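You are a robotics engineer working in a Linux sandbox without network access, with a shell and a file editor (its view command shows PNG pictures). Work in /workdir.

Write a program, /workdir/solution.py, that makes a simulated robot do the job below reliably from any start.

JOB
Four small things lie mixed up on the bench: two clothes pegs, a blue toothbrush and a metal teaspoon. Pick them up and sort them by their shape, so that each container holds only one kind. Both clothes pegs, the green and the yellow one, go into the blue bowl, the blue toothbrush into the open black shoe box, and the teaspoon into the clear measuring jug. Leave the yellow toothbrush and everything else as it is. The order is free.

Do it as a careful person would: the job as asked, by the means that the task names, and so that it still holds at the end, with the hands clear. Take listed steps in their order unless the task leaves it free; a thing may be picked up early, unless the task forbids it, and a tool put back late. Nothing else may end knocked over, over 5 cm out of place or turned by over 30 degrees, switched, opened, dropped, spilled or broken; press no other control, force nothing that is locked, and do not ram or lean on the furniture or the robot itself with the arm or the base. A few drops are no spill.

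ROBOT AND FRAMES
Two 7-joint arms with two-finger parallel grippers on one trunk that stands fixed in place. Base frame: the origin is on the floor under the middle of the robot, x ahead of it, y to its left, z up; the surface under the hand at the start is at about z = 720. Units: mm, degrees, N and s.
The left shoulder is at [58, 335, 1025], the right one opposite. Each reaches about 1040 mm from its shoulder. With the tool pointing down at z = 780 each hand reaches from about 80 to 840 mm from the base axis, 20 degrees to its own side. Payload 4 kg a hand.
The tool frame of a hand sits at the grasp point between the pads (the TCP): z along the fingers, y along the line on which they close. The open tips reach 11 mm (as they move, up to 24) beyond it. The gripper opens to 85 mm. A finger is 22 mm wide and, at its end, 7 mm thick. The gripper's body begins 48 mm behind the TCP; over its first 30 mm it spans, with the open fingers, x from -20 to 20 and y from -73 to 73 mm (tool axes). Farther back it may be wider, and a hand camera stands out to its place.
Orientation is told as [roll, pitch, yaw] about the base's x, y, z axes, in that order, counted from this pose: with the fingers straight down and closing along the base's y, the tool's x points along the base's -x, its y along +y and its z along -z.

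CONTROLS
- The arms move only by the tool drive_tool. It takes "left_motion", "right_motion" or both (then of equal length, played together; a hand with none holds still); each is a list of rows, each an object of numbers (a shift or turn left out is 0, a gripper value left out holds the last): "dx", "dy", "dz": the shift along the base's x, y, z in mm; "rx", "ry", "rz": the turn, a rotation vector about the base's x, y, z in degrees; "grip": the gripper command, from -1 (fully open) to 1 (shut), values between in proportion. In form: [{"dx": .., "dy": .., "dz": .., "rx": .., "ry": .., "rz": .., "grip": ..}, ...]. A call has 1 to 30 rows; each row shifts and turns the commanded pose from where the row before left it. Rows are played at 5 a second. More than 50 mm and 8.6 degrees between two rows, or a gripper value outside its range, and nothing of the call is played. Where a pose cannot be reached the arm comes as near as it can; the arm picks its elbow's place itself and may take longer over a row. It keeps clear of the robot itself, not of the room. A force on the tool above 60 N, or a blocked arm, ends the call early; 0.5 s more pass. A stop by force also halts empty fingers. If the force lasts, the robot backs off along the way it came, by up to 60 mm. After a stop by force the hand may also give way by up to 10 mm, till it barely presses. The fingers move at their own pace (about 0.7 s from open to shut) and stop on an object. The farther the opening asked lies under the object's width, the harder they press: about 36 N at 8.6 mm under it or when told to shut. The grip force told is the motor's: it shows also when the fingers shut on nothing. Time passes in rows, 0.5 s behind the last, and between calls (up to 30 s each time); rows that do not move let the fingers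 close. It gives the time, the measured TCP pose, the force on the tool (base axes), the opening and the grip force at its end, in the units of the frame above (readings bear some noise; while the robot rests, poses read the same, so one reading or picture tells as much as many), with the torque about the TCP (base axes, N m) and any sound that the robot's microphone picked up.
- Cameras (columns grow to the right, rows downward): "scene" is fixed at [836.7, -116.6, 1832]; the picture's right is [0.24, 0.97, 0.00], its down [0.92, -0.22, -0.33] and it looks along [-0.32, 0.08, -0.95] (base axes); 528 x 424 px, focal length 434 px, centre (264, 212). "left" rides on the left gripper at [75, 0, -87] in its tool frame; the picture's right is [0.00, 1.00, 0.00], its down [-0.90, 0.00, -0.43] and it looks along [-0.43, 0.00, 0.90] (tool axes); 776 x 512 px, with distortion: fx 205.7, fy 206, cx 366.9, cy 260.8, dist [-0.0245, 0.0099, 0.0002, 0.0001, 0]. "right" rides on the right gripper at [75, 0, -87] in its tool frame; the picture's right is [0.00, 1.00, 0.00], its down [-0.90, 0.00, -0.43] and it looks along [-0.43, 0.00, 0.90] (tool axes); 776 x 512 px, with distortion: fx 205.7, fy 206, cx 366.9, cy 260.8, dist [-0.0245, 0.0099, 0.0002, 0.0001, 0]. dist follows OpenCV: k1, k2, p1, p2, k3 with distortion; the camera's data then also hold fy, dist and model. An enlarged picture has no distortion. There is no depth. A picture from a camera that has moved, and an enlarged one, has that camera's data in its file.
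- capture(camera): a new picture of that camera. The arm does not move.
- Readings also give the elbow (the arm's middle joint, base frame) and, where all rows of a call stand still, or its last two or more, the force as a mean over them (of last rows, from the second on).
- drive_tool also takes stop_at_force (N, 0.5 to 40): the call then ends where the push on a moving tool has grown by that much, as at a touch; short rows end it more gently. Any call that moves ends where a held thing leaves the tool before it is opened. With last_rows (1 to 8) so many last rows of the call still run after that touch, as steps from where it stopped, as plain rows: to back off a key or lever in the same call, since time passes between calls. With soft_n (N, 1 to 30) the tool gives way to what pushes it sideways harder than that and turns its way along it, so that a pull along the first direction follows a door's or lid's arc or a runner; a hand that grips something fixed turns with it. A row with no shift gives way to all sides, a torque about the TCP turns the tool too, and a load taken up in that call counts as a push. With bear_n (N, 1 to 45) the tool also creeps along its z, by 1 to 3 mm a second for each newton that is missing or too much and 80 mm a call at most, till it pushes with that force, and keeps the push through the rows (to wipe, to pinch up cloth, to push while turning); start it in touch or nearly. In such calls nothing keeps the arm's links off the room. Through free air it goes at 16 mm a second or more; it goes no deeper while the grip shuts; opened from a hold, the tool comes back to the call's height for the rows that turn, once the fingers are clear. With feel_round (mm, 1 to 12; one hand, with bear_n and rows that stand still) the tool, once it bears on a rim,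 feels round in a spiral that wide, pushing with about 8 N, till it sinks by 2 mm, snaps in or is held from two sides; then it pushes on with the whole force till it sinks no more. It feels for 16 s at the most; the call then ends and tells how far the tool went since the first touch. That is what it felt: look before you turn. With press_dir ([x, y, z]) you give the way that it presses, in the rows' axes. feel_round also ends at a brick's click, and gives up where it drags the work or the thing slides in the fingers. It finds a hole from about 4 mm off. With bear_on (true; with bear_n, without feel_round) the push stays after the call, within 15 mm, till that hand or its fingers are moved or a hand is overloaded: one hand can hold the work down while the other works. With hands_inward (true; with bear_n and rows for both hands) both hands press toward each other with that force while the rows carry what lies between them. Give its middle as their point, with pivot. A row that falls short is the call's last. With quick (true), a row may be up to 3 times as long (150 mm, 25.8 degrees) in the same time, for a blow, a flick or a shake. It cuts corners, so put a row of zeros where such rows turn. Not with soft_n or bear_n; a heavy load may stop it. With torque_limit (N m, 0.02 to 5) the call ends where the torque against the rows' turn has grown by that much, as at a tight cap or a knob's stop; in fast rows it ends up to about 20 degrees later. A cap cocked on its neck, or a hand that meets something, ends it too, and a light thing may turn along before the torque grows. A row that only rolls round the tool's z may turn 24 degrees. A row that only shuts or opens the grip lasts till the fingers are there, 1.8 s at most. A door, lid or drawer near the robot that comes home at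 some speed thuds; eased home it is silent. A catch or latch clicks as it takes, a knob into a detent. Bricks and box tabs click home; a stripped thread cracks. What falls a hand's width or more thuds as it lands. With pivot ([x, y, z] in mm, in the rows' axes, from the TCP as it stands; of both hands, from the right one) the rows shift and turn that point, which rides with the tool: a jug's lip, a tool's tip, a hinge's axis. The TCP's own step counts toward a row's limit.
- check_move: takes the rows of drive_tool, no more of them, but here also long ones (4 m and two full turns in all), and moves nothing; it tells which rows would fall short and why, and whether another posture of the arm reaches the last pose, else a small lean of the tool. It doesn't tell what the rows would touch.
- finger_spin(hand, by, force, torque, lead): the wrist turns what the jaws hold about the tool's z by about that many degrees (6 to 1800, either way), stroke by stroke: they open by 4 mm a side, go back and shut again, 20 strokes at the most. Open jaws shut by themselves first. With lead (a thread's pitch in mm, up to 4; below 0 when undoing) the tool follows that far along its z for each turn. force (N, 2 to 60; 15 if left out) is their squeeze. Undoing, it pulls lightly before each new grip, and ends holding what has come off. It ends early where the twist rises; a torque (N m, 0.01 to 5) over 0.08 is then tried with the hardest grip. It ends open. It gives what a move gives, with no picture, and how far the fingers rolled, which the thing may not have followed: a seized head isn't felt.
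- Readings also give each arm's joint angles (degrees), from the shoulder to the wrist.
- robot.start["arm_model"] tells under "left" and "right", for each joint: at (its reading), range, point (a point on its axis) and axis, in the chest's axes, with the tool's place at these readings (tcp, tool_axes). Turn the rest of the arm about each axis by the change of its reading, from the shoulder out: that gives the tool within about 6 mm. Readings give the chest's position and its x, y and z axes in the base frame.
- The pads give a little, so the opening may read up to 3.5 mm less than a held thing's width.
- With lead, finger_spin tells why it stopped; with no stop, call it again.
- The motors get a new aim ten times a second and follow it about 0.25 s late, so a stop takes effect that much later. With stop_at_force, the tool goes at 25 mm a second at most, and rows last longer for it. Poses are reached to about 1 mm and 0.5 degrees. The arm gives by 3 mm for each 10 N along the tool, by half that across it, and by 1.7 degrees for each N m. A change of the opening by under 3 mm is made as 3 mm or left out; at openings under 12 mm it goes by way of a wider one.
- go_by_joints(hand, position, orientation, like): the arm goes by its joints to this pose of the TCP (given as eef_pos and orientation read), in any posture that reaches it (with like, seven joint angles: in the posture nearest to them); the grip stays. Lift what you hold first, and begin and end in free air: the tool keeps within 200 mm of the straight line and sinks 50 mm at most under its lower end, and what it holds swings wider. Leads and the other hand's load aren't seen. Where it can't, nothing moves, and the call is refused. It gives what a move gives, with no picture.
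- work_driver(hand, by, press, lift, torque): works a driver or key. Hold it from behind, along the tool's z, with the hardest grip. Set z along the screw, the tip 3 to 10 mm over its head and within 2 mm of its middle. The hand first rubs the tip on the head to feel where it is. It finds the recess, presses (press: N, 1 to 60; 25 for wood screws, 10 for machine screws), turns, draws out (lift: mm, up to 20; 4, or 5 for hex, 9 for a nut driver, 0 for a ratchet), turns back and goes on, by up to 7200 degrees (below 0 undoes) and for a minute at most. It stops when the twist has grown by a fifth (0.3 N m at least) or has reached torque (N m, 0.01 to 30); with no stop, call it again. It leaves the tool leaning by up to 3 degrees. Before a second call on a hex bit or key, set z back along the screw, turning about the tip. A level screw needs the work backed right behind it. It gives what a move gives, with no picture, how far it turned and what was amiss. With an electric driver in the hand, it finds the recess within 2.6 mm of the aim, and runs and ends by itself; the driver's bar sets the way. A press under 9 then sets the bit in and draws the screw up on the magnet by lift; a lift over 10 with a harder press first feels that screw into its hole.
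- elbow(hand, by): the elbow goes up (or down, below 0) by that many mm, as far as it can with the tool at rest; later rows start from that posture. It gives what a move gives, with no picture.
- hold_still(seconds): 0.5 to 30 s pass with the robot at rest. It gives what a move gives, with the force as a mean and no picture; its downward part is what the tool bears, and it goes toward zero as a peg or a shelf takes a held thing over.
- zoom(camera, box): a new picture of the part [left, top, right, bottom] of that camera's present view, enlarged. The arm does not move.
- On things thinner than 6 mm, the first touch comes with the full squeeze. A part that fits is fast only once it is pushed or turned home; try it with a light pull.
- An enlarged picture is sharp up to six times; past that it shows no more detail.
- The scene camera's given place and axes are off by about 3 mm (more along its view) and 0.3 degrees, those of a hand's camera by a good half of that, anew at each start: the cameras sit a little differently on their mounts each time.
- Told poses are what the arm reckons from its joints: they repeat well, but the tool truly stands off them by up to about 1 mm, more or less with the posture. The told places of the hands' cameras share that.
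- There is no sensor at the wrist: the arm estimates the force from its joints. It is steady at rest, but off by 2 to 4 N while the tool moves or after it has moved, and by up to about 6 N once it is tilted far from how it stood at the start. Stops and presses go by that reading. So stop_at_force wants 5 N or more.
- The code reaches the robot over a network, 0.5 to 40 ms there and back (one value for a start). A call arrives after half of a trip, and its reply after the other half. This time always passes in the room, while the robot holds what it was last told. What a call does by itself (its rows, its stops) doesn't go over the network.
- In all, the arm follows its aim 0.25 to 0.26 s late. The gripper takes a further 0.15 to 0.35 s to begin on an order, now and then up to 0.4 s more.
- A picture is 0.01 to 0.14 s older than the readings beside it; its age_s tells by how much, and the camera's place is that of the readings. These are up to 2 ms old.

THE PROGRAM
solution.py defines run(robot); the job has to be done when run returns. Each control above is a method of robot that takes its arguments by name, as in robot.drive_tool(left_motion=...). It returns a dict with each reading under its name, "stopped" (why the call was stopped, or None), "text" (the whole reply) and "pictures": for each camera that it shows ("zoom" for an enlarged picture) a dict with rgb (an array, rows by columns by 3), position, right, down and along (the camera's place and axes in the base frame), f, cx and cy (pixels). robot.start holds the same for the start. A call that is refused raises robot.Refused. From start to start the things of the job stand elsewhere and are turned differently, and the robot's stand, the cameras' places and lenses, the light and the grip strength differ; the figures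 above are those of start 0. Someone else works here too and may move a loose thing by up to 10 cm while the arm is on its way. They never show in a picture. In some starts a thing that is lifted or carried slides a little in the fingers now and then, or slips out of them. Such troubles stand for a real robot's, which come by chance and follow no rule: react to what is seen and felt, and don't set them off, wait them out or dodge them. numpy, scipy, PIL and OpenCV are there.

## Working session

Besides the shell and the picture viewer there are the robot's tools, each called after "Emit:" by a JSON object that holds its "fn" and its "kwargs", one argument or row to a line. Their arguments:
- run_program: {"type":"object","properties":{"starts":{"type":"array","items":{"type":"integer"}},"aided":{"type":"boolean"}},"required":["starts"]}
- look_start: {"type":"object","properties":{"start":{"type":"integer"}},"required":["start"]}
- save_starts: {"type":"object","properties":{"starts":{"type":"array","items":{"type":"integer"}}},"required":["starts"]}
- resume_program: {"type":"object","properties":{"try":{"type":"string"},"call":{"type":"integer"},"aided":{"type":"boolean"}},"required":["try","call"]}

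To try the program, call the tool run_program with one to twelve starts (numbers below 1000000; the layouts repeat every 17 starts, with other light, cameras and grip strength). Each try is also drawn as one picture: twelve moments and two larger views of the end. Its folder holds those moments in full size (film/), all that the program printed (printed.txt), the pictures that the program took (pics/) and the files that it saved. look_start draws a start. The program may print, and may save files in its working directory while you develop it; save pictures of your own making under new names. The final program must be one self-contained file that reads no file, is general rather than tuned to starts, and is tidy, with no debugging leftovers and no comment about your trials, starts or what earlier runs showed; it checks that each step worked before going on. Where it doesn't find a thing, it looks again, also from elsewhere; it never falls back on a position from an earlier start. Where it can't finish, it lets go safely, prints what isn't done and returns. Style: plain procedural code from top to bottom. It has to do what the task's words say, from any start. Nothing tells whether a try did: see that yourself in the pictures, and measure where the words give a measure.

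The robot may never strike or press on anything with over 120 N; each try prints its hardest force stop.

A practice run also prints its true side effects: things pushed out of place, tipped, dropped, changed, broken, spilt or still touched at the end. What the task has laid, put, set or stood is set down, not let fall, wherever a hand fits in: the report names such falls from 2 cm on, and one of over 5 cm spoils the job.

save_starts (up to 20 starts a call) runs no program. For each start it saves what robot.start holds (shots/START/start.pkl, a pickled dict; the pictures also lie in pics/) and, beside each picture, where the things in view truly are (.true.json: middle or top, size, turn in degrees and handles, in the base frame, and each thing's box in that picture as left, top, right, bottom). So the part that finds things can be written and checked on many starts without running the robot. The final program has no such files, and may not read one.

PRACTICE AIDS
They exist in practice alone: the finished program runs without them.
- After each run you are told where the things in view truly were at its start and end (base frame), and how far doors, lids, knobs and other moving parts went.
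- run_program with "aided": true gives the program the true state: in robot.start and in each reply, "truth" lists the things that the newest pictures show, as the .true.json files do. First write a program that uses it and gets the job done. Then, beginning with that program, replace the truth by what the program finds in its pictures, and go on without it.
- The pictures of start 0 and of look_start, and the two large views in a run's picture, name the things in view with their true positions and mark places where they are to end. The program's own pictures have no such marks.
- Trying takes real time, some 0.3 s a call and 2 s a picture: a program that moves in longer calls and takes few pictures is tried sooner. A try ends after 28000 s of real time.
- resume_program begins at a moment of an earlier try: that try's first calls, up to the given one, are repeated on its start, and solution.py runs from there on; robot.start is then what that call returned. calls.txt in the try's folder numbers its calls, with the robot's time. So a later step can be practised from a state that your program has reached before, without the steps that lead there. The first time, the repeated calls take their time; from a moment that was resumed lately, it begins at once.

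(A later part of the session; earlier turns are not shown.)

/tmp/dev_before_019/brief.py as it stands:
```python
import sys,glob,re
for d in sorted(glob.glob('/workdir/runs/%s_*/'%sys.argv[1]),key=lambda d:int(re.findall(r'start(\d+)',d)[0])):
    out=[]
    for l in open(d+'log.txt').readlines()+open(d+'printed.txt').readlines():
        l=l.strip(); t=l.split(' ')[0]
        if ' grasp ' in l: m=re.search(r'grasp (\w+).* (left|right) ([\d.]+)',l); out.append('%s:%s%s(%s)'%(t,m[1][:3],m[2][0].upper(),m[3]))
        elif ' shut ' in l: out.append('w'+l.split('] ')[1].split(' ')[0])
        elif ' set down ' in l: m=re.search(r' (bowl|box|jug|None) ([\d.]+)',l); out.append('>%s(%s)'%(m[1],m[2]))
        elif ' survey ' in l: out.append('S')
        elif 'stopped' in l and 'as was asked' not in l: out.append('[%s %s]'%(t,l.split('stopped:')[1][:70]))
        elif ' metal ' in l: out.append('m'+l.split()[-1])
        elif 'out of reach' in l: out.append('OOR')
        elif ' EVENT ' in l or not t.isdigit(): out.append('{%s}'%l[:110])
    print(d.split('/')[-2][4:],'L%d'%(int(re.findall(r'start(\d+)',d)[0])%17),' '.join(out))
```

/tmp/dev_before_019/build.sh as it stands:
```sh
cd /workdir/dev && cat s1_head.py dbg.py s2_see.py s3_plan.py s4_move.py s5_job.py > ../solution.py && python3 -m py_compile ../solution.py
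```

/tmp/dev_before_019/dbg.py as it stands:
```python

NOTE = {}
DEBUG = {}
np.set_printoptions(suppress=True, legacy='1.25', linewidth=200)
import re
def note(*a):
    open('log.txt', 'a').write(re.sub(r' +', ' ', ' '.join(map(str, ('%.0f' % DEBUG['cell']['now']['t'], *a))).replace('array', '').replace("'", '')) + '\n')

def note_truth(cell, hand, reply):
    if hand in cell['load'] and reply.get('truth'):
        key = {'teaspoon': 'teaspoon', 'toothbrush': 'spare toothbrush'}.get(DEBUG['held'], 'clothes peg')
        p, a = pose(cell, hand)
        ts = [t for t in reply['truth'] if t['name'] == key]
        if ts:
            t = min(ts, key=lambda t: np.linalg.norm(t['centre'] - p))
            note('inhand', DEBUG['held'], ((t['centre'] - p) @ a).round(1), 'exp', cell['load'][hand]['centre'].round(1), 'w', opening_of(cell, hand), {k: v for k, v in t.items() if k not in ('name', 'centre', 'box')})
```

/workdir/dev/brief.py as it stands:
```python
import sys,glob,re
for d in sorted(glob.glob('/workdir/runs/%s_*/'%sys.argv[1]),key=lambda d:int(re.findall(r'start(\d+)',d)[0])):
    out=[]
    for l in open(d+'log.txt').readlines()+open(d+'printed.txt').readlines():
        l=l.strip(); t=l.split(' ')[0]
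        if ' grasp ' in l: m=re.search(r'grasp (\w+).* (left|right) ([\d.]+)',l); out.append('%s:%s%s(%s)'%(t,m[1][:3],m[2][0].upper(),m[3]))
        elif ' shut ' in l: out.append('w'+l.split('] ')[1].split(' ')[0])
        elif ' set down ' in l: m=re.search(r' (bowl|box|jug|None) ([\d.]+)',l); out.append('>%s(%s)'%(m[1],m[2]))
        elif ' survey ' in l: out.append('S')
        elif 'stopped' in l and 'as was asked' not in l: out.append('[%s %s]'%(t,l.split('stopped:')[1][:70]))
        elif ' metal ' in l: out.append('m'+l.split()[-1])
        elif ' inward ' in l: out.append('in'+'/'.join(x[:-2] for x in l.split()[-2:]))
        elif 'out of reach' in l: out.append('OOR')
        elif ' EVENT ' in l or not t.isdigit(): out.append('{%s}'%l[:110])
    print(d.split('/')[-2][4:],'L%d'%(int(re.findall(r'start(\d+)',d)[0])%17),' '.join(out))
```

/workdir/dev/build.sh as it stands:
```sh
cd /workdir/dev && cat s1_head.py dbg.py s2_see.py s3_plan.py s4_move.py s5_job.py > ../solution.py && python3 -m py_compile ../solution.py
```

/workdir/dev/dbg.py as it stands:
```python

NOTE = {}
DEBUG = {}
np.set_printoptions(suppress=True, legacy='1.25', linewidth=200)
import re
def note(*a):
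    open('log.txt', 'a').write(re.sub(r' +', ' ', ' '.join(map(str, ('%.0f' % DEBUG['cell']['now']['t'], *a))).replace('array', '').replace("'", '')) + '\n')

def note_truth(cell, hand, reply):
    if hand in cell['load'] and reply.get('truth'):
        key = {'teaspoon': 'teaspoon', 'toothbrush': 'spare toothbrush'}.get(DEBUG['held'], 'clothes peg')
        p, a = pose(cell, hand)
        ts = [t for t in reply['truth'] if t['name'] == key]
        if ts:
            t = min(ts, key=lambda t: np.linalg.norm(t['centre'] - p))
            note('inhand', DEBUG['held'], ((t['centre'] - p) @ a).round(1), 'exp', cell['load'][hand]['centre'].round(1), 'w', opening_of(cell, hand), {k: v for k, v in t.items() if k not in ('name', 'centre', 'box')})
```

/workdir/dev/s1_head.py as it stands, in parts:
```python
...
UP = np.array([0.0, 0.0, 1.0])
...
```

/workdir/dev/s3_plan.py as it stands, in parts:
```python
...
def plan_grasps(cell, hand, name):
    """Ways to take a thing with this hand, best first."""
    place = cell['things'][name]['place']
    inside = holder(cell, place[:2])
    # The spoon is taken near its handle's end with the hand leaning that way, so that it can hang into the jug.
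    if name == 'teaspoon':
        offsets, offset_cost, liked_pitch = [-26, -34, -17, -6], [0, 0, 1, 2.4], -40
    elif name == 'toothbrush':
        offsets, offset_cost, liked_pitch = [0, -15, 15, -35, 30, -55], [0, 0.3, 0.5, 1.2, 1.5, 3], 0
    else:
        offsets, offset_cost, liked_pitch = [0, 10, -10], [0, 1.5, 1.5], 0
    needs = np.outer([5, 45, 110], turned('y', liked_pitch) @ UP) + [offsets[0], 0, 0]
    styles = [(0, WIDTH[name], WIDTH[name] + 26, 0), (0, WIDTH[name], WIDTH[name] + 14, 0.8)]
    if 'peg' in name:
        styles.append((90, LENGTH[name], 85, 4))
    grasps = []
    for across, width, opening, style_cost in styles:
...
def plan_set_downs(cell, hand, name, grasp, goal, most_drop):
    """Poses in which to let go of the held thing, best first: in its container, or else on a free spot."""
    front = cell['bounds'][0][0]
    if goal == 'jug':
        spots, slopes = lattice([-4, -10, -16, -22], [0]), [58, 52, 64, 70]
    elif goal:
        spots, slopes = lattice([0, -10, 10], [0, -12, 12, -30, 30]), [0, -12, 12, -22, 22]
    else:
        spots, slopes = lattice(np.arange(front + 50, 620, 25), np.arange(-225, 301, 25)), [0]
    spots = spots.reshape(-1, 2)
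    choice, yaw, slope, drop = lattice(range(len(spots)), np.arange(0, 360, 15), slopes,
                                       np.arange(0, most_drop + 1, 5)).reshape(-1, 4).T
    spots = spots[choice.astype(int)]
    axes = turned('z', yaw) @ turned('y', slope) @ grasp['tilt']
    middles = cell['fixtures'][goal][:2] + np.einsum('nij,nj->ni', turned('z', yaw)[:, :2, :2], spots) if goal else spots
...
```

Emit:
{"fn": "run_program", "kwargs": {
  "starts": [2032,2018,2022,2025,2021,2026],
  "aided": true
}}

```text
start 2032: the program ran to its end; ended at 138 s after 73 calls; force stops 0; side effects: shoe box was pushed out of place; picture: runs/040_start2032/film.png
truly, at the start (base frame, mm): clothes peg middle [458.0, 209.0, 725.0], turned 22.0 degrees; rinsing bowl middle [678.0, 370.0, 762.0], turned -178.0 degrees; clothes peg middle [396.0, 162.0, 725.0], turned -105.0 degrees; spare toothbrush middle [432.0, -103.0, 728.0], turned -87.0 degrees; shoe box middle [720.0, -40.0, 778.0], turned 0.0 degrees; teaspoon middle [464.0, 41.0, 727.0], turned -166.0 degrees; measuring jug middle [464.0, -486.0, 792.0], turned 117.0 degrees; peg arm middle [388.0, 157.0, 725.0], turned to -0.0 degrees (shut 0.0, open 13.0); peg arm middle [467.0, 205.0, 725.0], turned to -0.0 degrees (shut 0.0, open 13.0)
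truly, at the end (base frame, mm): clothes peg middle [458.0, 209.0, 725.0], turned 22.0 degrees; rinsing bowl middle [678.0, 370.0, 762.0], turned -178.0 degrees; clothes peg middle [396.0, 162.0, 725.0], turned -105.0 degrees; spare toothbrush middle [610.0, -68.0, 732.0], turned 179.0 degrees; shoe box middle [611.0, -65.0, 778.0], turned -1.0 degrees; teaspoon middle [463.0, 43.0, 727.0], turned -166.0 degrees; measuring jug middle [464.0, -486.0, 792.0], turned 117.0 degrees
truly, parts that move: peg arm turns from 0 (shut) to 13 (open) degrees: -0 at the start, -0 to -0 on the way, -0 at the end; peg arm turns from 0 (shut) to 13 (open) degrees: -0 at the start, -0 to -0 on the way, -0 at the end
Not done: the green peg is not in the bowl.
Not done: the yellow peg is not in the bowl.
Not done: the teaspoon is not in the jug.

start 2018: the program ran to its end; ended at 106 s after 56 calls; force stops 0; side effects: shoe box was pushed out of place; picture: runs/040_start2018/film.png
truly, at the start (base frame, mm): clothes peg middle [591.0, 204.0, 725.0], turned -162.0 degrees; rinsing bowl middle [412.0, 371.0, 762.0], turned -85.0 degrees; clothes peg middle [589.0, 128.0, 725.0], turned 144.0 degrees; spare toothbrush middle [362.0, -32.0, 728.0], turned 71.0 degrees; shoe box middle [670.0, -40.0, 778.0], turned 0.0 degrees; teaspoon middle [453.0, -106.0, 727.0], turned 82.0 degrees; measuring jug middle [389.0, -509.0, 792.0], turned -122.0 degrees; wire drying stand middle [688.0, -385.0, 784.0], turned -90.0 degrees
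truly, at the end (base frame, mm): clothes peg middle [591.0, 204.0, 725.0], turned -162.0 degrees; rinsing bowl middle [412.0, 371.0, 762.0], turned -85.0 degrees; clothes peg middle [416.0, 374.0, 729.0], turned -105.0 degrees; spare toothbrush middle [362.0, -32.0, 728.0], turned 71.0 degrees; shoe box middle [645.0, 9.0, 778.0], turned 0.0 degrees; teaspoon middle [453.0, -106.0, 727.0], turned 82.0 degrees; measuring jug middle [389.0, -509.0, 792.0], turned -122.0 degrees; peg arm middle [408.0, 369.0, 729.0], turned to -0.0 degrees (shut 0.0, open 13.0)
truly, parts that move: peg arm turns from 0 (shut) to 13 (open) degrees: -0 at the start, -0 to -0 on the way, -0 at the end; peg arm turns from 0 (shut) to 13 (open) degrees: -0 at the start, -0 to -0 on the way, -0 at the end; peg arm turns from 0 (shut) to 13 (open) degrees: -0 at the start, -0 to -0 on the way, -0 at the end; peg arm turns from 0 (shut) to 13 (open) degrees: -0 at the start, -0 to -0 on the way, -0 at the end; peg arm turns from 0 (shut) to 13 (open) degrees: -0 at the start, -0 to -0 on the way, -0 at the end; peg arm turns from 0 (shut) to 13 (open) degrees: -0 at the start, -0 to -0 on the way, -0 at the end; peg arm turns from 0 (shut) to 13 (open) degrees: -0 at the start, -0 to -0 on the way, -0 at the end; peg arm turns from 0 (shut) to 13 (open) degrees: -0 at the start, -0 to -0 on the way, -0 at the end
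Not done: the green peg is not in the bowl.
Not done: the toothbrush is not in the box.
Not done: the teaspoon is not in the jug.

start 2022: the program ran to its end; ended at 148 s after 70 calls; force stops 0; side effects: shoe box was pushed out of place; picture: runs/040_start2022/film.png
truly, at the start (base frame, mm): clothes peg middle [431.0, 334.0, 725.0], turned 178.0 degrees; rinsing bowl middle [579.0, 186.0, 762.0], turned -99.0 degrees; clothes peg middle [323.0, 106.0, 725.0], turned 116.0 degrees; spare toothbrush middle [340.0, -85.0, 728.0], turned -89.0 degrees; shoe box middle [670.0, -40.0, 778.0], turned 0.0 degrees; teaspoon middle [407.0, -17.0, 727.0], turned 61.0 degrees; measuring jug middle [440.0, -374.0, 792.0], turned -13.0 degrees; peg arm middle [424.0, 341.0, 725.0], turned to -0.0 degrees (shut 0.0, open 13.0); peg arm middle [326.0, 115.0, 725.0], turned to -0.0 degrees (shut 0.0, open 13.0)
truly, at the end (base frame, mm): clothes peg middle [431.0, 334.0, 725.0], turned 178.0 degrees; rinsing bowl middle [579.0, 186.0, 762.0], turned -99.0 degrees; clothes peg middle [323.0, 106.0, 725.0], turned 116.0 degrees; spare toothbrush middle [506.0, -62.0, 732.0], turned 179.0 degrees; shoe box middle [516.0, -64.0, 778.0], turned 0.0 degrees; teaspoon middle [343.0, -29.0, 727.0], turned 94.0 degrees; measuring jug middle [440.0, -374.0, 792.0], turned -13.0 degrees; peg arm middle [424.0, 341.0, 725.0], turned to -0.0 degrees (shut 0.0, open 13.0)
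truly, parts that move: peg arm turns from 0 (shut) to 13 (open) degrees: -0 at the start, -0 to -0 on the way, -0 at the end; peg arm turns from 0 (shut) to 13 (open) degrees: -0 at the start, -0 to -0 on the way, -0 at the end; peg arm turns from 0 (shut) to 13 (open) degrees: -0 at the start, -0 to -0 on the way, -0 at the end
Not done: the green peg is not in the bowl.
Not done: the yellow peg is not in the bowl.
Not done: the teaspoon is not in the jug.

start 2025: the program ran to its end; ended at 172 s after 90 calls; force stops 0; side effects: shoe box was pushed out of place; picture: runs/040_start2025/film.png
truly, at the start (base frame, mm): clothes peg middle [474.0, 67.0, 725.0], turned -176.0 degrees; rinsing bowl middle [510.0, 292.0, 762.0], turned 54.0 degrees; clothes peg middle [333.0, 92.0, 725.0], turned -116.0 degrees; spare toothbrush middle [306.0, -123.0, 728.0], turned -118.0 degrees; shoe box middle [620.0, -90.0, 778.0], turned 0.0 degrees; teaspoon middle [391.0, -160.0, 727.0], turned -85.0 degrees; measuring jug middle [335.0, -487.0, 792.0], turned -158.0 degrees; peg arm middle [467.0, 73.0, 725.0], turned to -0.0 degrees (shut 0.0, open 13.0); peg arm middle [324.0, 89.0, 725.0], turned to -0.0 degrees (shut 0.0, open 13.0); wire drying stand middle [638.0, -435.0, 784.0], turned -90.0 degrees
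truly, at the end (base frame, mm): clothes peg middle [537.0, 309.0, 729.0], turned -164.0 degrees; rinsing bowl middle [528.0, 309.0, 762.0], turned 60.0 degrees; clothes peg middle [333.0, 92.0, 725.0], turned -116.0 degrees; spare toothbrush middle [306.0, -123.0, 728.0], turned -118.0 degrees; shoe box middle [564.0, -29.0, 778.0], turned 0.0 degrees; teaspoon middle [391.0, -160.0, 727.0], turned -85.0 degrees; measuring jug middle [335.0, -487.0, 792.0], turned -158.0 degrees
truly, parts that move: peg arm turns from 0 (shut) to 13 (open) degrees: -0 at the start, -0 to -0 on the way, -0 at the end; peg arm turns from 0 (shut) to 13 (open) degrees: -0 at the start, -0 to -0 on the way, -0 at the end; peg arm turns from 0 (shut) to 13 (open) degrees: -0 at the start, -0 to -0 on the way, -0 at the end; peg arm turns from 0 (shut) to 13 (open) degrees: -0 at the start, -0 to -0 on the way, -0 at the end; peg arm turns from 0 (shut) to 13 (open) degrees: -0 at the start, -0 to -0 on the way, -0 at the end; peg arm turns from 0 (shut) to 13 (open) degrees: -0 at the start, -0 to -0 on the way, -0 at the end; peg arm turns from 0 (shut) to 13 (open) degrees: -0 at the start, -0 to -0 on the way, -0 at the end; peg arm turns from 0 (shut) to 13 (open) degrees: -0 at the start, -0 to -0 on the way, -0 at the end
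Not done: the yellow peg is not in the bowl.
Not done: the toothbrush is not in the box.
Not done: the teaspoon is not in the jug.

start 2021: the program ran to its end; ended at 154 s after 81 calls; force stops 0; side effects: shoe box was pushed out of place; picture: runs/040_start2021/film.png
truly, at the start (base frame, mm): clothes peg middle [547.0, 58.0, 725.0], turned 142.0 degrees; rinsing bowl middle [408.0, 328.0, 762.0], turned -32.0 degrees; clothes peg middle [380.0, 115.0, 725.0], turned -115.0 degrees; spare toothbrush middle [320.0, 27.0, 728.0], turned 88.0 degrees; shoe box middle [670.0, -90.0, 778.0], turned 0.0 degrees; teaspoon middle [402.0, -139.0, 727.0], turned -14.0 degrees; measuring jug middle [438.0, -515.0, 792.0], turned -109.0 degrees; peg arm middle [371.0, 111.0, 725.0], turned to -0.0 degrees (shut 0.0, open 13.0); peg arm middle [545.0, 68.0, 725.0], turned to -0.0 degrees (shut 0.0, open 13.0)
truly, at the end (base frame, mm): clothes peg middle [411.0, 326.0, 729.0], turned -106.0 degrees; rinsing bowl middle [408.0, 328.0, 762.0], turned -32.0 degrees; clothes peg middle [380.0, 115.0, 725.0], turned -115.0 degrees; spare toothbrush middle [320.0, 27.0, 728.0], turned 88.0 degrees; shoe box middle [631.0, -55.0, 778.0], turned 0.0 degrees; teaspoon middle [402.0, -139.0, 727.0], turned -14.0 degrees; measuring jug middle [438.0, -515.0, 792.0], turned -109.0 degrees; peg arm middle [403.0, 321.0, 729.0], turned to -0.0 degrees (shut 0.0, open 13.0)
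truly, parts that move: peg arm turns from 0 (shut) to 13 (open) degrees: -0 at the start, -0 to -0 on the way, -0 at the end; peg arm turns from 0 (shut) to 13 (open) degrees: -0 at the start, -0 to -0 on the way, -0 at the end; peg arm turns from 0 (shut) to 13 (open) degrees: -0 at the start, -0 to -0 on the way, -0 at the end; peg arm turns from 0 (shut) to 13 (open) degrees: -0 at the start, -0 to -0 on the way, -0 at the end; peg arm turns from 0 (shut) to 13 (open) degrees: -0 at the start, -0 to -0 on the way, -0 at the end; peg arm turns from 0 (shut) to 13 (open) degrees: -0 at the start, -0 to -0 on the way, -0 at the end; peg arm turns from 0 (shut) to 13 (open) degrees: -0 at the start, -0 to -0 on the way, -0 at the end; peg arm turns from 0 (shut) to 13 (open) degrees: -0 at the start, -0 to -0 on the way, -0 at the end
Not done: the yellow peg is not in the bowl.
Not done: the toothbrush is not in the box.
Not done: the teaspoon is not in the jug.

start 2026: the program ran to its end; ended at 129 s after 67 calls; force stops 0; side effects: shoe box was pushed out of place; picture: runs/040_start2026/film.png
truly, at the start (base frame, mm): clothes peg middle [360.0, 237.0, 725.0], turned -112.0 degrees; rinsing bowl middle [554.0, 321.0, 762.0], turned -60.0 degrees; clothes peg middle [541.0, 140.0, 725.0], turned 139.0 degrees; spare toothbrush middle [364.0, 125.0, 728.0], turned -39.0 degrees; shoe box middle [670.0, -40.0, 778.0], turned 0.0 degrees; teaspoon middle [366.0, -78.0, 727.0], turned 62.0 degrees; measuring jug middle [428.0, -457.0, 792.0], turned -155.0 degrees; peg arm middle [351.0, 233.0, 725.0], turned to -0.0 degrees (shut 0.0, open 13.0); peg arm middle [540.0, 150.0, 725.0], turned to -0.0 degrees (shut 0.0, open 13.0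)
truly, at the end (base frame, mm): clothes peg middle [360.0, 237.0, 725.0], turned -112.0 degrees; rinsing bowl middle [554.0, 321.0, 762.0], turned -60.0 degrees; clothes peg middle [560.0, 320.0, 729.0], turned -150.0 degrees; spare toothbrush middle [364.0, 125.0, 728.0], turned -39.0 degrees; shoe box middle [617.0, 38.0, 778.0], turned 0.0 degrees; teaspoon middle [366.0, -78.0, 727.0], turned 62.0 degrees; measuring jug middle [428.0, -457.0, 792.0], turned -155.0 degrees
truly, parts that move: peg arm turns from 0 (shut) to 13 (open) degrees: -0 at the start, -0 to -0 on the way, -0 at the end; peg arm turns from 0 (shut) to 13 (open) degrees: -0 at the start, -0 to -0 on the way, -0 at the end; peg arm turns from 0 (shut) to 13 (open) degrees: -0 at the start, -0 to -0 on the way, -0 at the end; peg arm turns from 0 (shut) to 13 (open) degrees: -0 at the start, -0 to -0 on the way, -0 at the end; peg arm turns from 0 (shut) to 13 (open) degrees: -0 at the start, -0 to -0 on the way, -0 at the end; peg arm turns from 0 (shut) to 13 (open) degrees: -0 at the start, -0 to -0 on the way, -0 at the end; peg arm turns from 0 (shut) to 13 (open) degrees: -0 at the start, -0 to -0 on the way, -0 at the end; peg arm turns from 0 (shut) to 13 (open) degrees: -0 at the start, -0 to -0 on the way, -0 at the end
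Not done: the green peg is not in the bowl.
Not done: the toothbrush is not in the box.
Not done: the teaspoon is not in the jug.
```

```bash
cd /workdir/dev; python3 brief.py 040
```

```text
start2018 L12 S {30 EVENT box slid 62 -7} S {33 EVENT gap [46. 61. 41. 56. 35. 51. 30. 45. 25. 40. 19. 35. 14. 29.]} S 58:yelL(8.0) w13.5 >bowl(2.5) S {Not done: the green peg is not in the bowl.} {Not done: the toothbrush is not in the box.} {Not done: the teaspoon is not in the jug.}
start2021 L15 {6 EVENT swing right 1130 [-111.1, 23.0, -117.2]} S {33 EVENT box slid 68 -25} S {37 EVENT gap [34. 51. 31. 48. 28. 45. 25. 42. 22. 39. 19. 36. 16. 33.]} S 62:greL(7.5) w71.9 >None(1.4) 111:greL(1.6) w13.6 in30/70 >bowl(0.7) {134 EVENT container moved or thing lost [10. 8. 0.] 13.6} >bowl(0.7) S {Not done: the yellow peg is not in the bowl.} {Not done: the toothbrush is not in the box.} {Not done: the teaspoon is not in the jug.}
start2022 L16 {3 EVENT swing left 1130 [-111.8, 22.3, -116.8]} S {38 EVENT box slid 192 -25} S {41 EVENT gap [59. 46. 53. 39. 49. 35. 45. 31. 41. 28. 38. 24. 34. 20.]} S {66 EVENT drag toothbrush 3.3 (-30, 0.0, -30.0, 15.0, 13) [30. 0. 0.]} 105:tooR(6.5) w14.0 >box(1.5) S {Not done: the green peg is not in the bowl.} {Not done: the yellow peg is not in the bowl.} {Not done: the teaspoon is not in the jug.}
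start2025 L2 S {31 EVENT box slid 102 -21} S {34 EVENT gap [13. 30. 13. 30. 13. 30. 13. 30. 13. 30. 13. 30. 13. 30.]} S 58:greL(10.1) {78 EVENT doubt [0. 0.]} 84:greL(10.1) w72.0 [111  stopped in row 9 (left hand): the held thing left the tool; the comma] S 125:greL(9.6) w14.0 >bowl(2.5) {151 EVENT container moved or thing lost [20. 20. 0.] 13.7} >bowl(2.5) S {Not done: the yellow peg is not in the bowl.} {Not done: the toothbrush is not in the box.} {Not done: the teaspoon is not in the jug.}
start2026 L3 S {28 EVENT box slid 110 -21} S {32 EVENT gap [33. 49. 30. 46. 27. 44. 24. 41. 21. 38. 18. 35. 15. 32.]} S {56 EVENT drag yellow peg 5.8 (-24, 120.0, 22.0, 11.0, 10) [-72. 19. 0.]} 88:yelL(4.6) w13.4 >bowl(1.5) S {Not done: the green peg is not in the bowl.} {Not done: the toothbrush is not in the box.} {Not done: the teaspoon is not in the jug.}
start2032 L9 S {31 EVENT box slid 138 -12} S {34 EVENT gap [38. 24. 38. 24. 37. 23. 37. 23. 37. 23. 37. 23. 36. 22.]} S {66 EVENT drag toothbrush 6.6 (0, 180.0, 30.0, 11.0, 8) [-35. -35. 0.]} 98:tooR(3.6) w9.8 in20/100 >box(1.0) [127  stopped in row 5 (right hand): the held thing left the tool; the comm] {127 EVENT container moved or thing lost [-1. 1. 0.] 0.0} S S {Not done: the green peg is not in the bowl.} {Not done: the yellow peg is not in the bowl.} {Not done: the teaspoon is not in the jug.}
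```

```bash
cd /workdir/dev; cat > e10.py <<'EOF'


# ---- development only: pretend that the first-held of each thing hangs lower than planned
_plan, _set_down = plan_set_downs, set_down
_first = {}
def plan_set_downs(cell, hand, name, grasp, goal, most_drop):
    plans = _plan(cell, hand, name, {**grasp, 'shape': grasp.setdefault('true shape', grasp['shape'])}, goal, most_drop)
    if _first.setdefault(name, grasp) is grasp and name != 'yellow peg':
        for p in plans:
            p['position'] = p['position'] - UP * (150 if name == 'toothbrush' else 40)
    return plans
def set_down(cell, hand, name, grasp, goal, most_drop):
    done = _set_down(cell, hand, name, grasp, goal, most_drop)
    if name == 'toothbrush':
        grasp['shape'] = grasp['shape'] * 0.1
    return done
EOF
cat s1_head.py dbg.py s2_see.py s3_plan.py s4_move.py s5_job.py e10.py | sed 's/= \[0, -15, 15, -35, 30, -55\], \[0, 0.3, 0.5, 1.2, 1.5, 3\], 0/= [-66], [0], -40/; s/, \[0, -12, 12, -22, 22\]$/, [86] if goal == "box" else [0, -12, 12, -22, 22]/' > ../solution.py; grep -c '\[86\]' ../solution.py; python3 -m py_compile ../solution.py
```

```text
1
```

Emit:
{"fn": "run_program", "kwargs": {
  "starts": [2032,2018,2022],
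  "aided": true
}}

```text
start 2032: the program ran to its end; ended at 428 s after 220 calls; force stops 0; side effects: none; picture: runs/041_start2032/film.png
truly, at the start (base frame, mm): clothes peg middle [458.0, 209.0, 725.0], turned 22.0 degrees; rinsing bowl middle [678.0, 370.0, 762.0], turned -178.0 degrees; clothes peg middle [396.0, 162.0, 725.0], turned -105.0 degrees; spare toothbrush middle [432.0, -103.0, 728.0], turned -87.0 degrees; shoe box middle [720.0, -40.0, 778.0], turned 0.0 degrees; teaspoon middle [464.0, 41.0, 727.0], turned -166.0 degrees; measuring jug middle [464.0, -486.0, 792.0], turned 117.0 degrees; peg arm middle [388.0, 157.0, 725.0], turned to -0.0 degrees (shut 0.0, open 13.0); peg arm middle [467.0, 205.0, 725.0], turned to -0.0 degrees (shut 0.0, open 13.0)
truly, at the end (base frame, mm): clothes peg middle [681.0, 375.0, 729.0], turned 45.0 degrees; rinsing bowl middle [681.0, 371.0, 762.0], turned -178.0 degrees; clothes peg middle [671.0, 375.0, 738.0], turned 100.0 degrees; spare toothbrush middle [773.0, -36.0, 732.0], turned -173.0 degrees; shoe box middle [720.0, -40.0, 778.0], turned 0.0 degrees; teaspoon middle [473.0, -517.0, 786.0], turned 71.0 degrees; measuring jug middle [464.0, -486.0, 792.0], turned 117.0 degrees
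truly, parts that move: peg arm turns from 0 (shut) to 13 (open) degrees: -0 at the start, -0 to -0 on the way, -0 at the end; peg arm turns from 0 (shut) to 13 (open) degrees: -0 at the start, -0 to -0 on the way, -0 at the end; peg arm turns from 0 (shut) to 13 (open) degrees: -0 at the start, -0 to -0 on the way, -0 at the end; peg arm turns from 0 (shut) to 13 (open) degrees: -0 at the start, -0 to -0 on the way, -0 at the end; peg arm turns from 0 (shut) to 13 (open) degrees: -0 at the start, -0 to -0 on the way, -0 at the end; peg arm turns from 0 (shut) to 13 (open) degrees: -0 at the start, -0 to -0 on the way, -0 at the end; peg arm turns from 0 (shut) to 13 (open) degrees: -0 at the start, -0 to -0 on the way, -0 at the end; peg arm turns from 0 (shut) to 13 (open) degrees: -0 at the start, -0 to -0 on the way, -0 at the end

start 2018: the program ran to its end; ended at 422 s after 214 calls; force stops 0; side effects: none; picture: runs/041_start2018/film.png
truly, at the start (base frame, mm): clothes peg middle [591.0, 204.0, 725.0], turned -162.0 degrees; rinsing bowl middle [412.0, 371.0, 762.0], turned -85.0 degrees; clothes peg middle [589.0, 128.0, 725.0], turned 144.0 degrees; spare toothbrush middle [362.0, -32.0, 728.0], turned 71.0 degrees; shoe box middle [670.0, -40.0, 778.0], turned 0.0 degrees; teaspoon middle [453.0, -106.0, 727.0], turned 82.0 degrees; measuring jug middle [389.0, -509.0, 792.0], turned -122.0 degrees; wire drying stand middle [688.0, -385.0, 784.0], turned -90.0 degrees
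truly, at the end (base frame, mm): clothes peg middle [414.0, 371.0, 729.0], turned -165.0 degrees; rinsing bowl middle [412.0, 371.0, 762.0], turned -85.0 degrees; clothes peg middle [410.0, 381.0, 739.0], turned 108.0 degrees; spare toothbrush middle [728.0, -26.0, 732.0], turned -173.0 degrees; shoe box middle [670.0, -40.0, 778.0], turned 0.0 degrees; teaspoon middle [398.0, -518.0, 786.0], turned 91.0 degrees; measuring jug middle [389.0, -511.0, 792.0], turned -123.0 degrees; peg arm middle [414.0, 390.0, 737.0], turned to -0.0 degrees (shut 0.0, open 13.0); peg arm middle [405.0, 375.0, 729.0], turned to -0.0 degrees (shut 0.0, open 13.0)
truly, parts that move: peg arm turns from 0 (shut) to 13 (open) degrees: -0 at the start, -0 to -0 on the way, -0 at the end; peg arm turns from 0 (shut) to 13 (open) degrees: -0 at the start, -0 to -0 on the way, -0 at the end; peg arm turns from 0 (shut) to 13 (open) degrees: -0 at the start, -0 to -0 on the way, -0 at the end; peg arm turns from 0 (shut) to 13 (open) degrees: -0 at the start, -0 to -0 on the way, -0 at the end; peg arm turns from 0 (shut) to 13 (open) degrees: -0 at the start, -0 to -0 on the way, -0 at the end; peg arm turns from 0 (shut) to 13 (open) degrees: -0 at the start, -0 to -0 on the way, -0 at the end; peg arm turns from 0 (shut) to 13 (open) degrees: -0 at the start, -0 to -0 on the way, -0 at the end; peg arm turns from 0 (shut) to 13 (open) degrees: -0 at the start, -0 to -0 on the way, -0 at the end

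start 2022: the program ran to its end; ended at 431 s after 222 calls; force stops 0; side effects: none; picture: runs/041_start2022/film.png
truly, at the start (base frame, mm): clothes peg middle [431.0, 334.0, 725.0], turned 178.0 degrees; rinsing bowl middle [579.0, 186.0, 762.0], turned -99.0 degrees; clothes peg middle [323.0, 106.0, 725.0], turned 116.0 degrees; spare toothbrush middle [340.0, -85.0, 728.0], turned -89.0 degrees; shoe box middle [670.0, -40.0, 778.0], turned 0.0 degrees; teaspoon middle [407.0, -17.0, 727.0], turned 61.0 degrees; measuring jug middle [440.0, -374.0, 792.0], turned -13.0 degrees; peg arm middle [424.0, 341.0, 725.0], turned to -0.0 degrees (shut 0.0, open 13.0); peg arm middle [326.0, 115.0, 725.0], turned to -0.0 degrees (shut 0.0, open 13.0)
truly, at the end (base frame, mm): clothes peg middle [583.0, 185.0, 729.0], turned -135.0 degrees; rinsing bowl middle [582.0, 186.0, 762.0], turned -99.0 degrees; clothes peg middle [578.0, 189.0, 740.0], turned 132.0 degrees; spare toothbrush middle [743.0, 6.0, 732.0], turned -151.0 degrees; shoe box middle [670.0, -40.0, 778.0], turned 0.0 degrees; teaspoon middle [405.0, -383.0, 787.0], turned 45.0 degrees; measuring jug middle [437.0, -374.0, 792.0], turned -16.0 degrees
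truly, parts that move: peg arm turns from 0 (shut) to 13 (open) degrees: -0 at the start, -0 to -0 on the way, -0 at the end; peg arm turns from 0 (shut) to 13 (open) degrees: -0 at the start, -0 to -0 on the way, -0 at the end; peg arm turns from 0 (shut) to 13 (open) degrees: -0 at the start, -0 to -0 on the way, -0 at the end; peg arm turns from 0 (shut) to 13 (open) degrees: -0 at the start, -0 to -0 on the way, -0 at the end; peg arm turns from 0 (shut) to 13 (open) degrees: -0 at the start, -0 to -0 on the way, -0 at the end; peg arm turns from 0 (shut) to 13 (open) degrees: -0 at the start, -0 to -0 on the way, -0 at the end; peg arm turns from 0 (shut) to 13 (open) degrees: -0 at the start, -0 to -0 on the way, -0 at the end; peg arm turns from 0 (shut) to 13 (open) degrees: -0 at the start, -0 to -0 on the way, -0 at the end
```

```bash
cd /workdir/dev; python3 brief.py 041
```

```text
start2018 L12 S {29 EVENT swing left 990 [48.3, -17.3, 51.4]} 41:greL(0.0) w13.5 >bowl(1.2) {72 EVENT early touch 1 [ 0. -0. 39.]} >bowl(1.3) {84 EVENT early touch 2 [-0. 1. 39.]} >bowl(1.3) {96 EVENT early touch 3 [-0. -0. 40.]} >None(0.7) {110 EVENT early touch 4 [-1. -1. 39.]} 115:greL(1.6) w13.5 in40/50 >bowl(1.3) 155:yelL(0.8) {168 EVENT doubt [0. 0.]} 176:yelL(0.8) w13.5 >bowl(4.2) 233:tooR(1.5) w12.0 in110/110 >box(0.3) {274 EVENT early touch 1 [ 1. 1. 151.]} >box(0.3) {281 EVENT early touch 2 [ 1. -0. 151.]} 291:teaR(0.0) w8.0 >jug(7.5) {324 EVENT early touch 1 [ 0. 1. 32.]} >jug(7.4) {336 EVENT early touch 2 [ 1. 0. 31.]} >jug(7.4) {349 EVENT early touch 3 [ 1. 0. 32.]} >None(0.5) {365 EVENT early touch 4 [ 2. 0. 40.]} 371:teaR(0.0) w8.0 in10/10 >jug(7.4) m1189.0 S
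start2022 L16 {3 EVENT swing left 1130 [-112.1, 22.5, -117.3]} S 29:greL(0.0) w13.7 in20/20 >bowl(0.4) {63 EVENT early touch 1 [ 1. -1. 39.]} >bowl(0.4) {75 EVENT early touch 2 [-0. -0. 39.]} >bowl(0.4) {87 EVENT early touch 3 [-0. -1. 39.]} >None(1.1) {101 EVENT early touch 4 [ 0. -1. 40.]} 107:greL(0.0) w13.7 in30/40 >bowl(0.4) 148:yelL(0.0) w13.7 in120/120 >bowl(6.3) 201:tooL(0.0) w12.1 [219  stopped in row 4 (left hand): the held thing left the tool; the comma] in90/110 S {238 EVENT swing left 990 [-78.0, -9.9, -43.2]} 246:tooL(4.2) w12.1 in70/70 >box(0.1) 304:teaR(0.0) w8.2 in50/50 >jug(6.3) {341 EVENT early touch 1 [ 0. 0. 31.]} >jug(6.3) {354 EVENT early touch 2 [ 0. 0. 32.]} >jug(6.3) {367 EVENT early touch 3 [ 0. 0. 32.]} >None(0.5) {383 EVENT early touch 4 [ 0. 1. 39.]} 389:teaR(0.0) w8.2 in20/20 >jug(6.3) m1451.0 S
start2032 L9 S 22:greL(0.0) {36 EVENT doubt [0. 0.]} 43:greL(0.0) w13.7 >bowl(2.0) {73 EVENT early touch 1 [-0. 0. 39.]} >bowl(2.1) {86 EVENT early touch 2 [ 1. 0. 39.]} >bowl(2.1) {102 EVENT early touch 3 [ 0. -0. 38.]} >None(1.3) {114 EVENT early touch 4 [ 0. 0. 40.]} 119:greL(0.0) w13.7 in40/40 >bowl(2.1) 161:yelL(0.0) w13.7 in100/100 >bowl(7.0) 219:tooL(0.0) w12.1 in60/70 >box(0.2) {256 EVENT early touch 1 [ 1. -0. 148.]} >box(0.2) {263 EVENT early touch 2 [ 1. -1. 148.]} 289:teaR(4.8) w8.2 in10/10 [317  stopped in row 3 (right hand): the held thing left the tool; the comm] S 332:teaR(5.5) w7.4 >None(0.1) 370:teaR(0.6) w8.2 in20/30 >jug(7.4) m587.0 S
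```

```bash
cd /workdir/dev; sh build.sh
```

```text
(no output)
```

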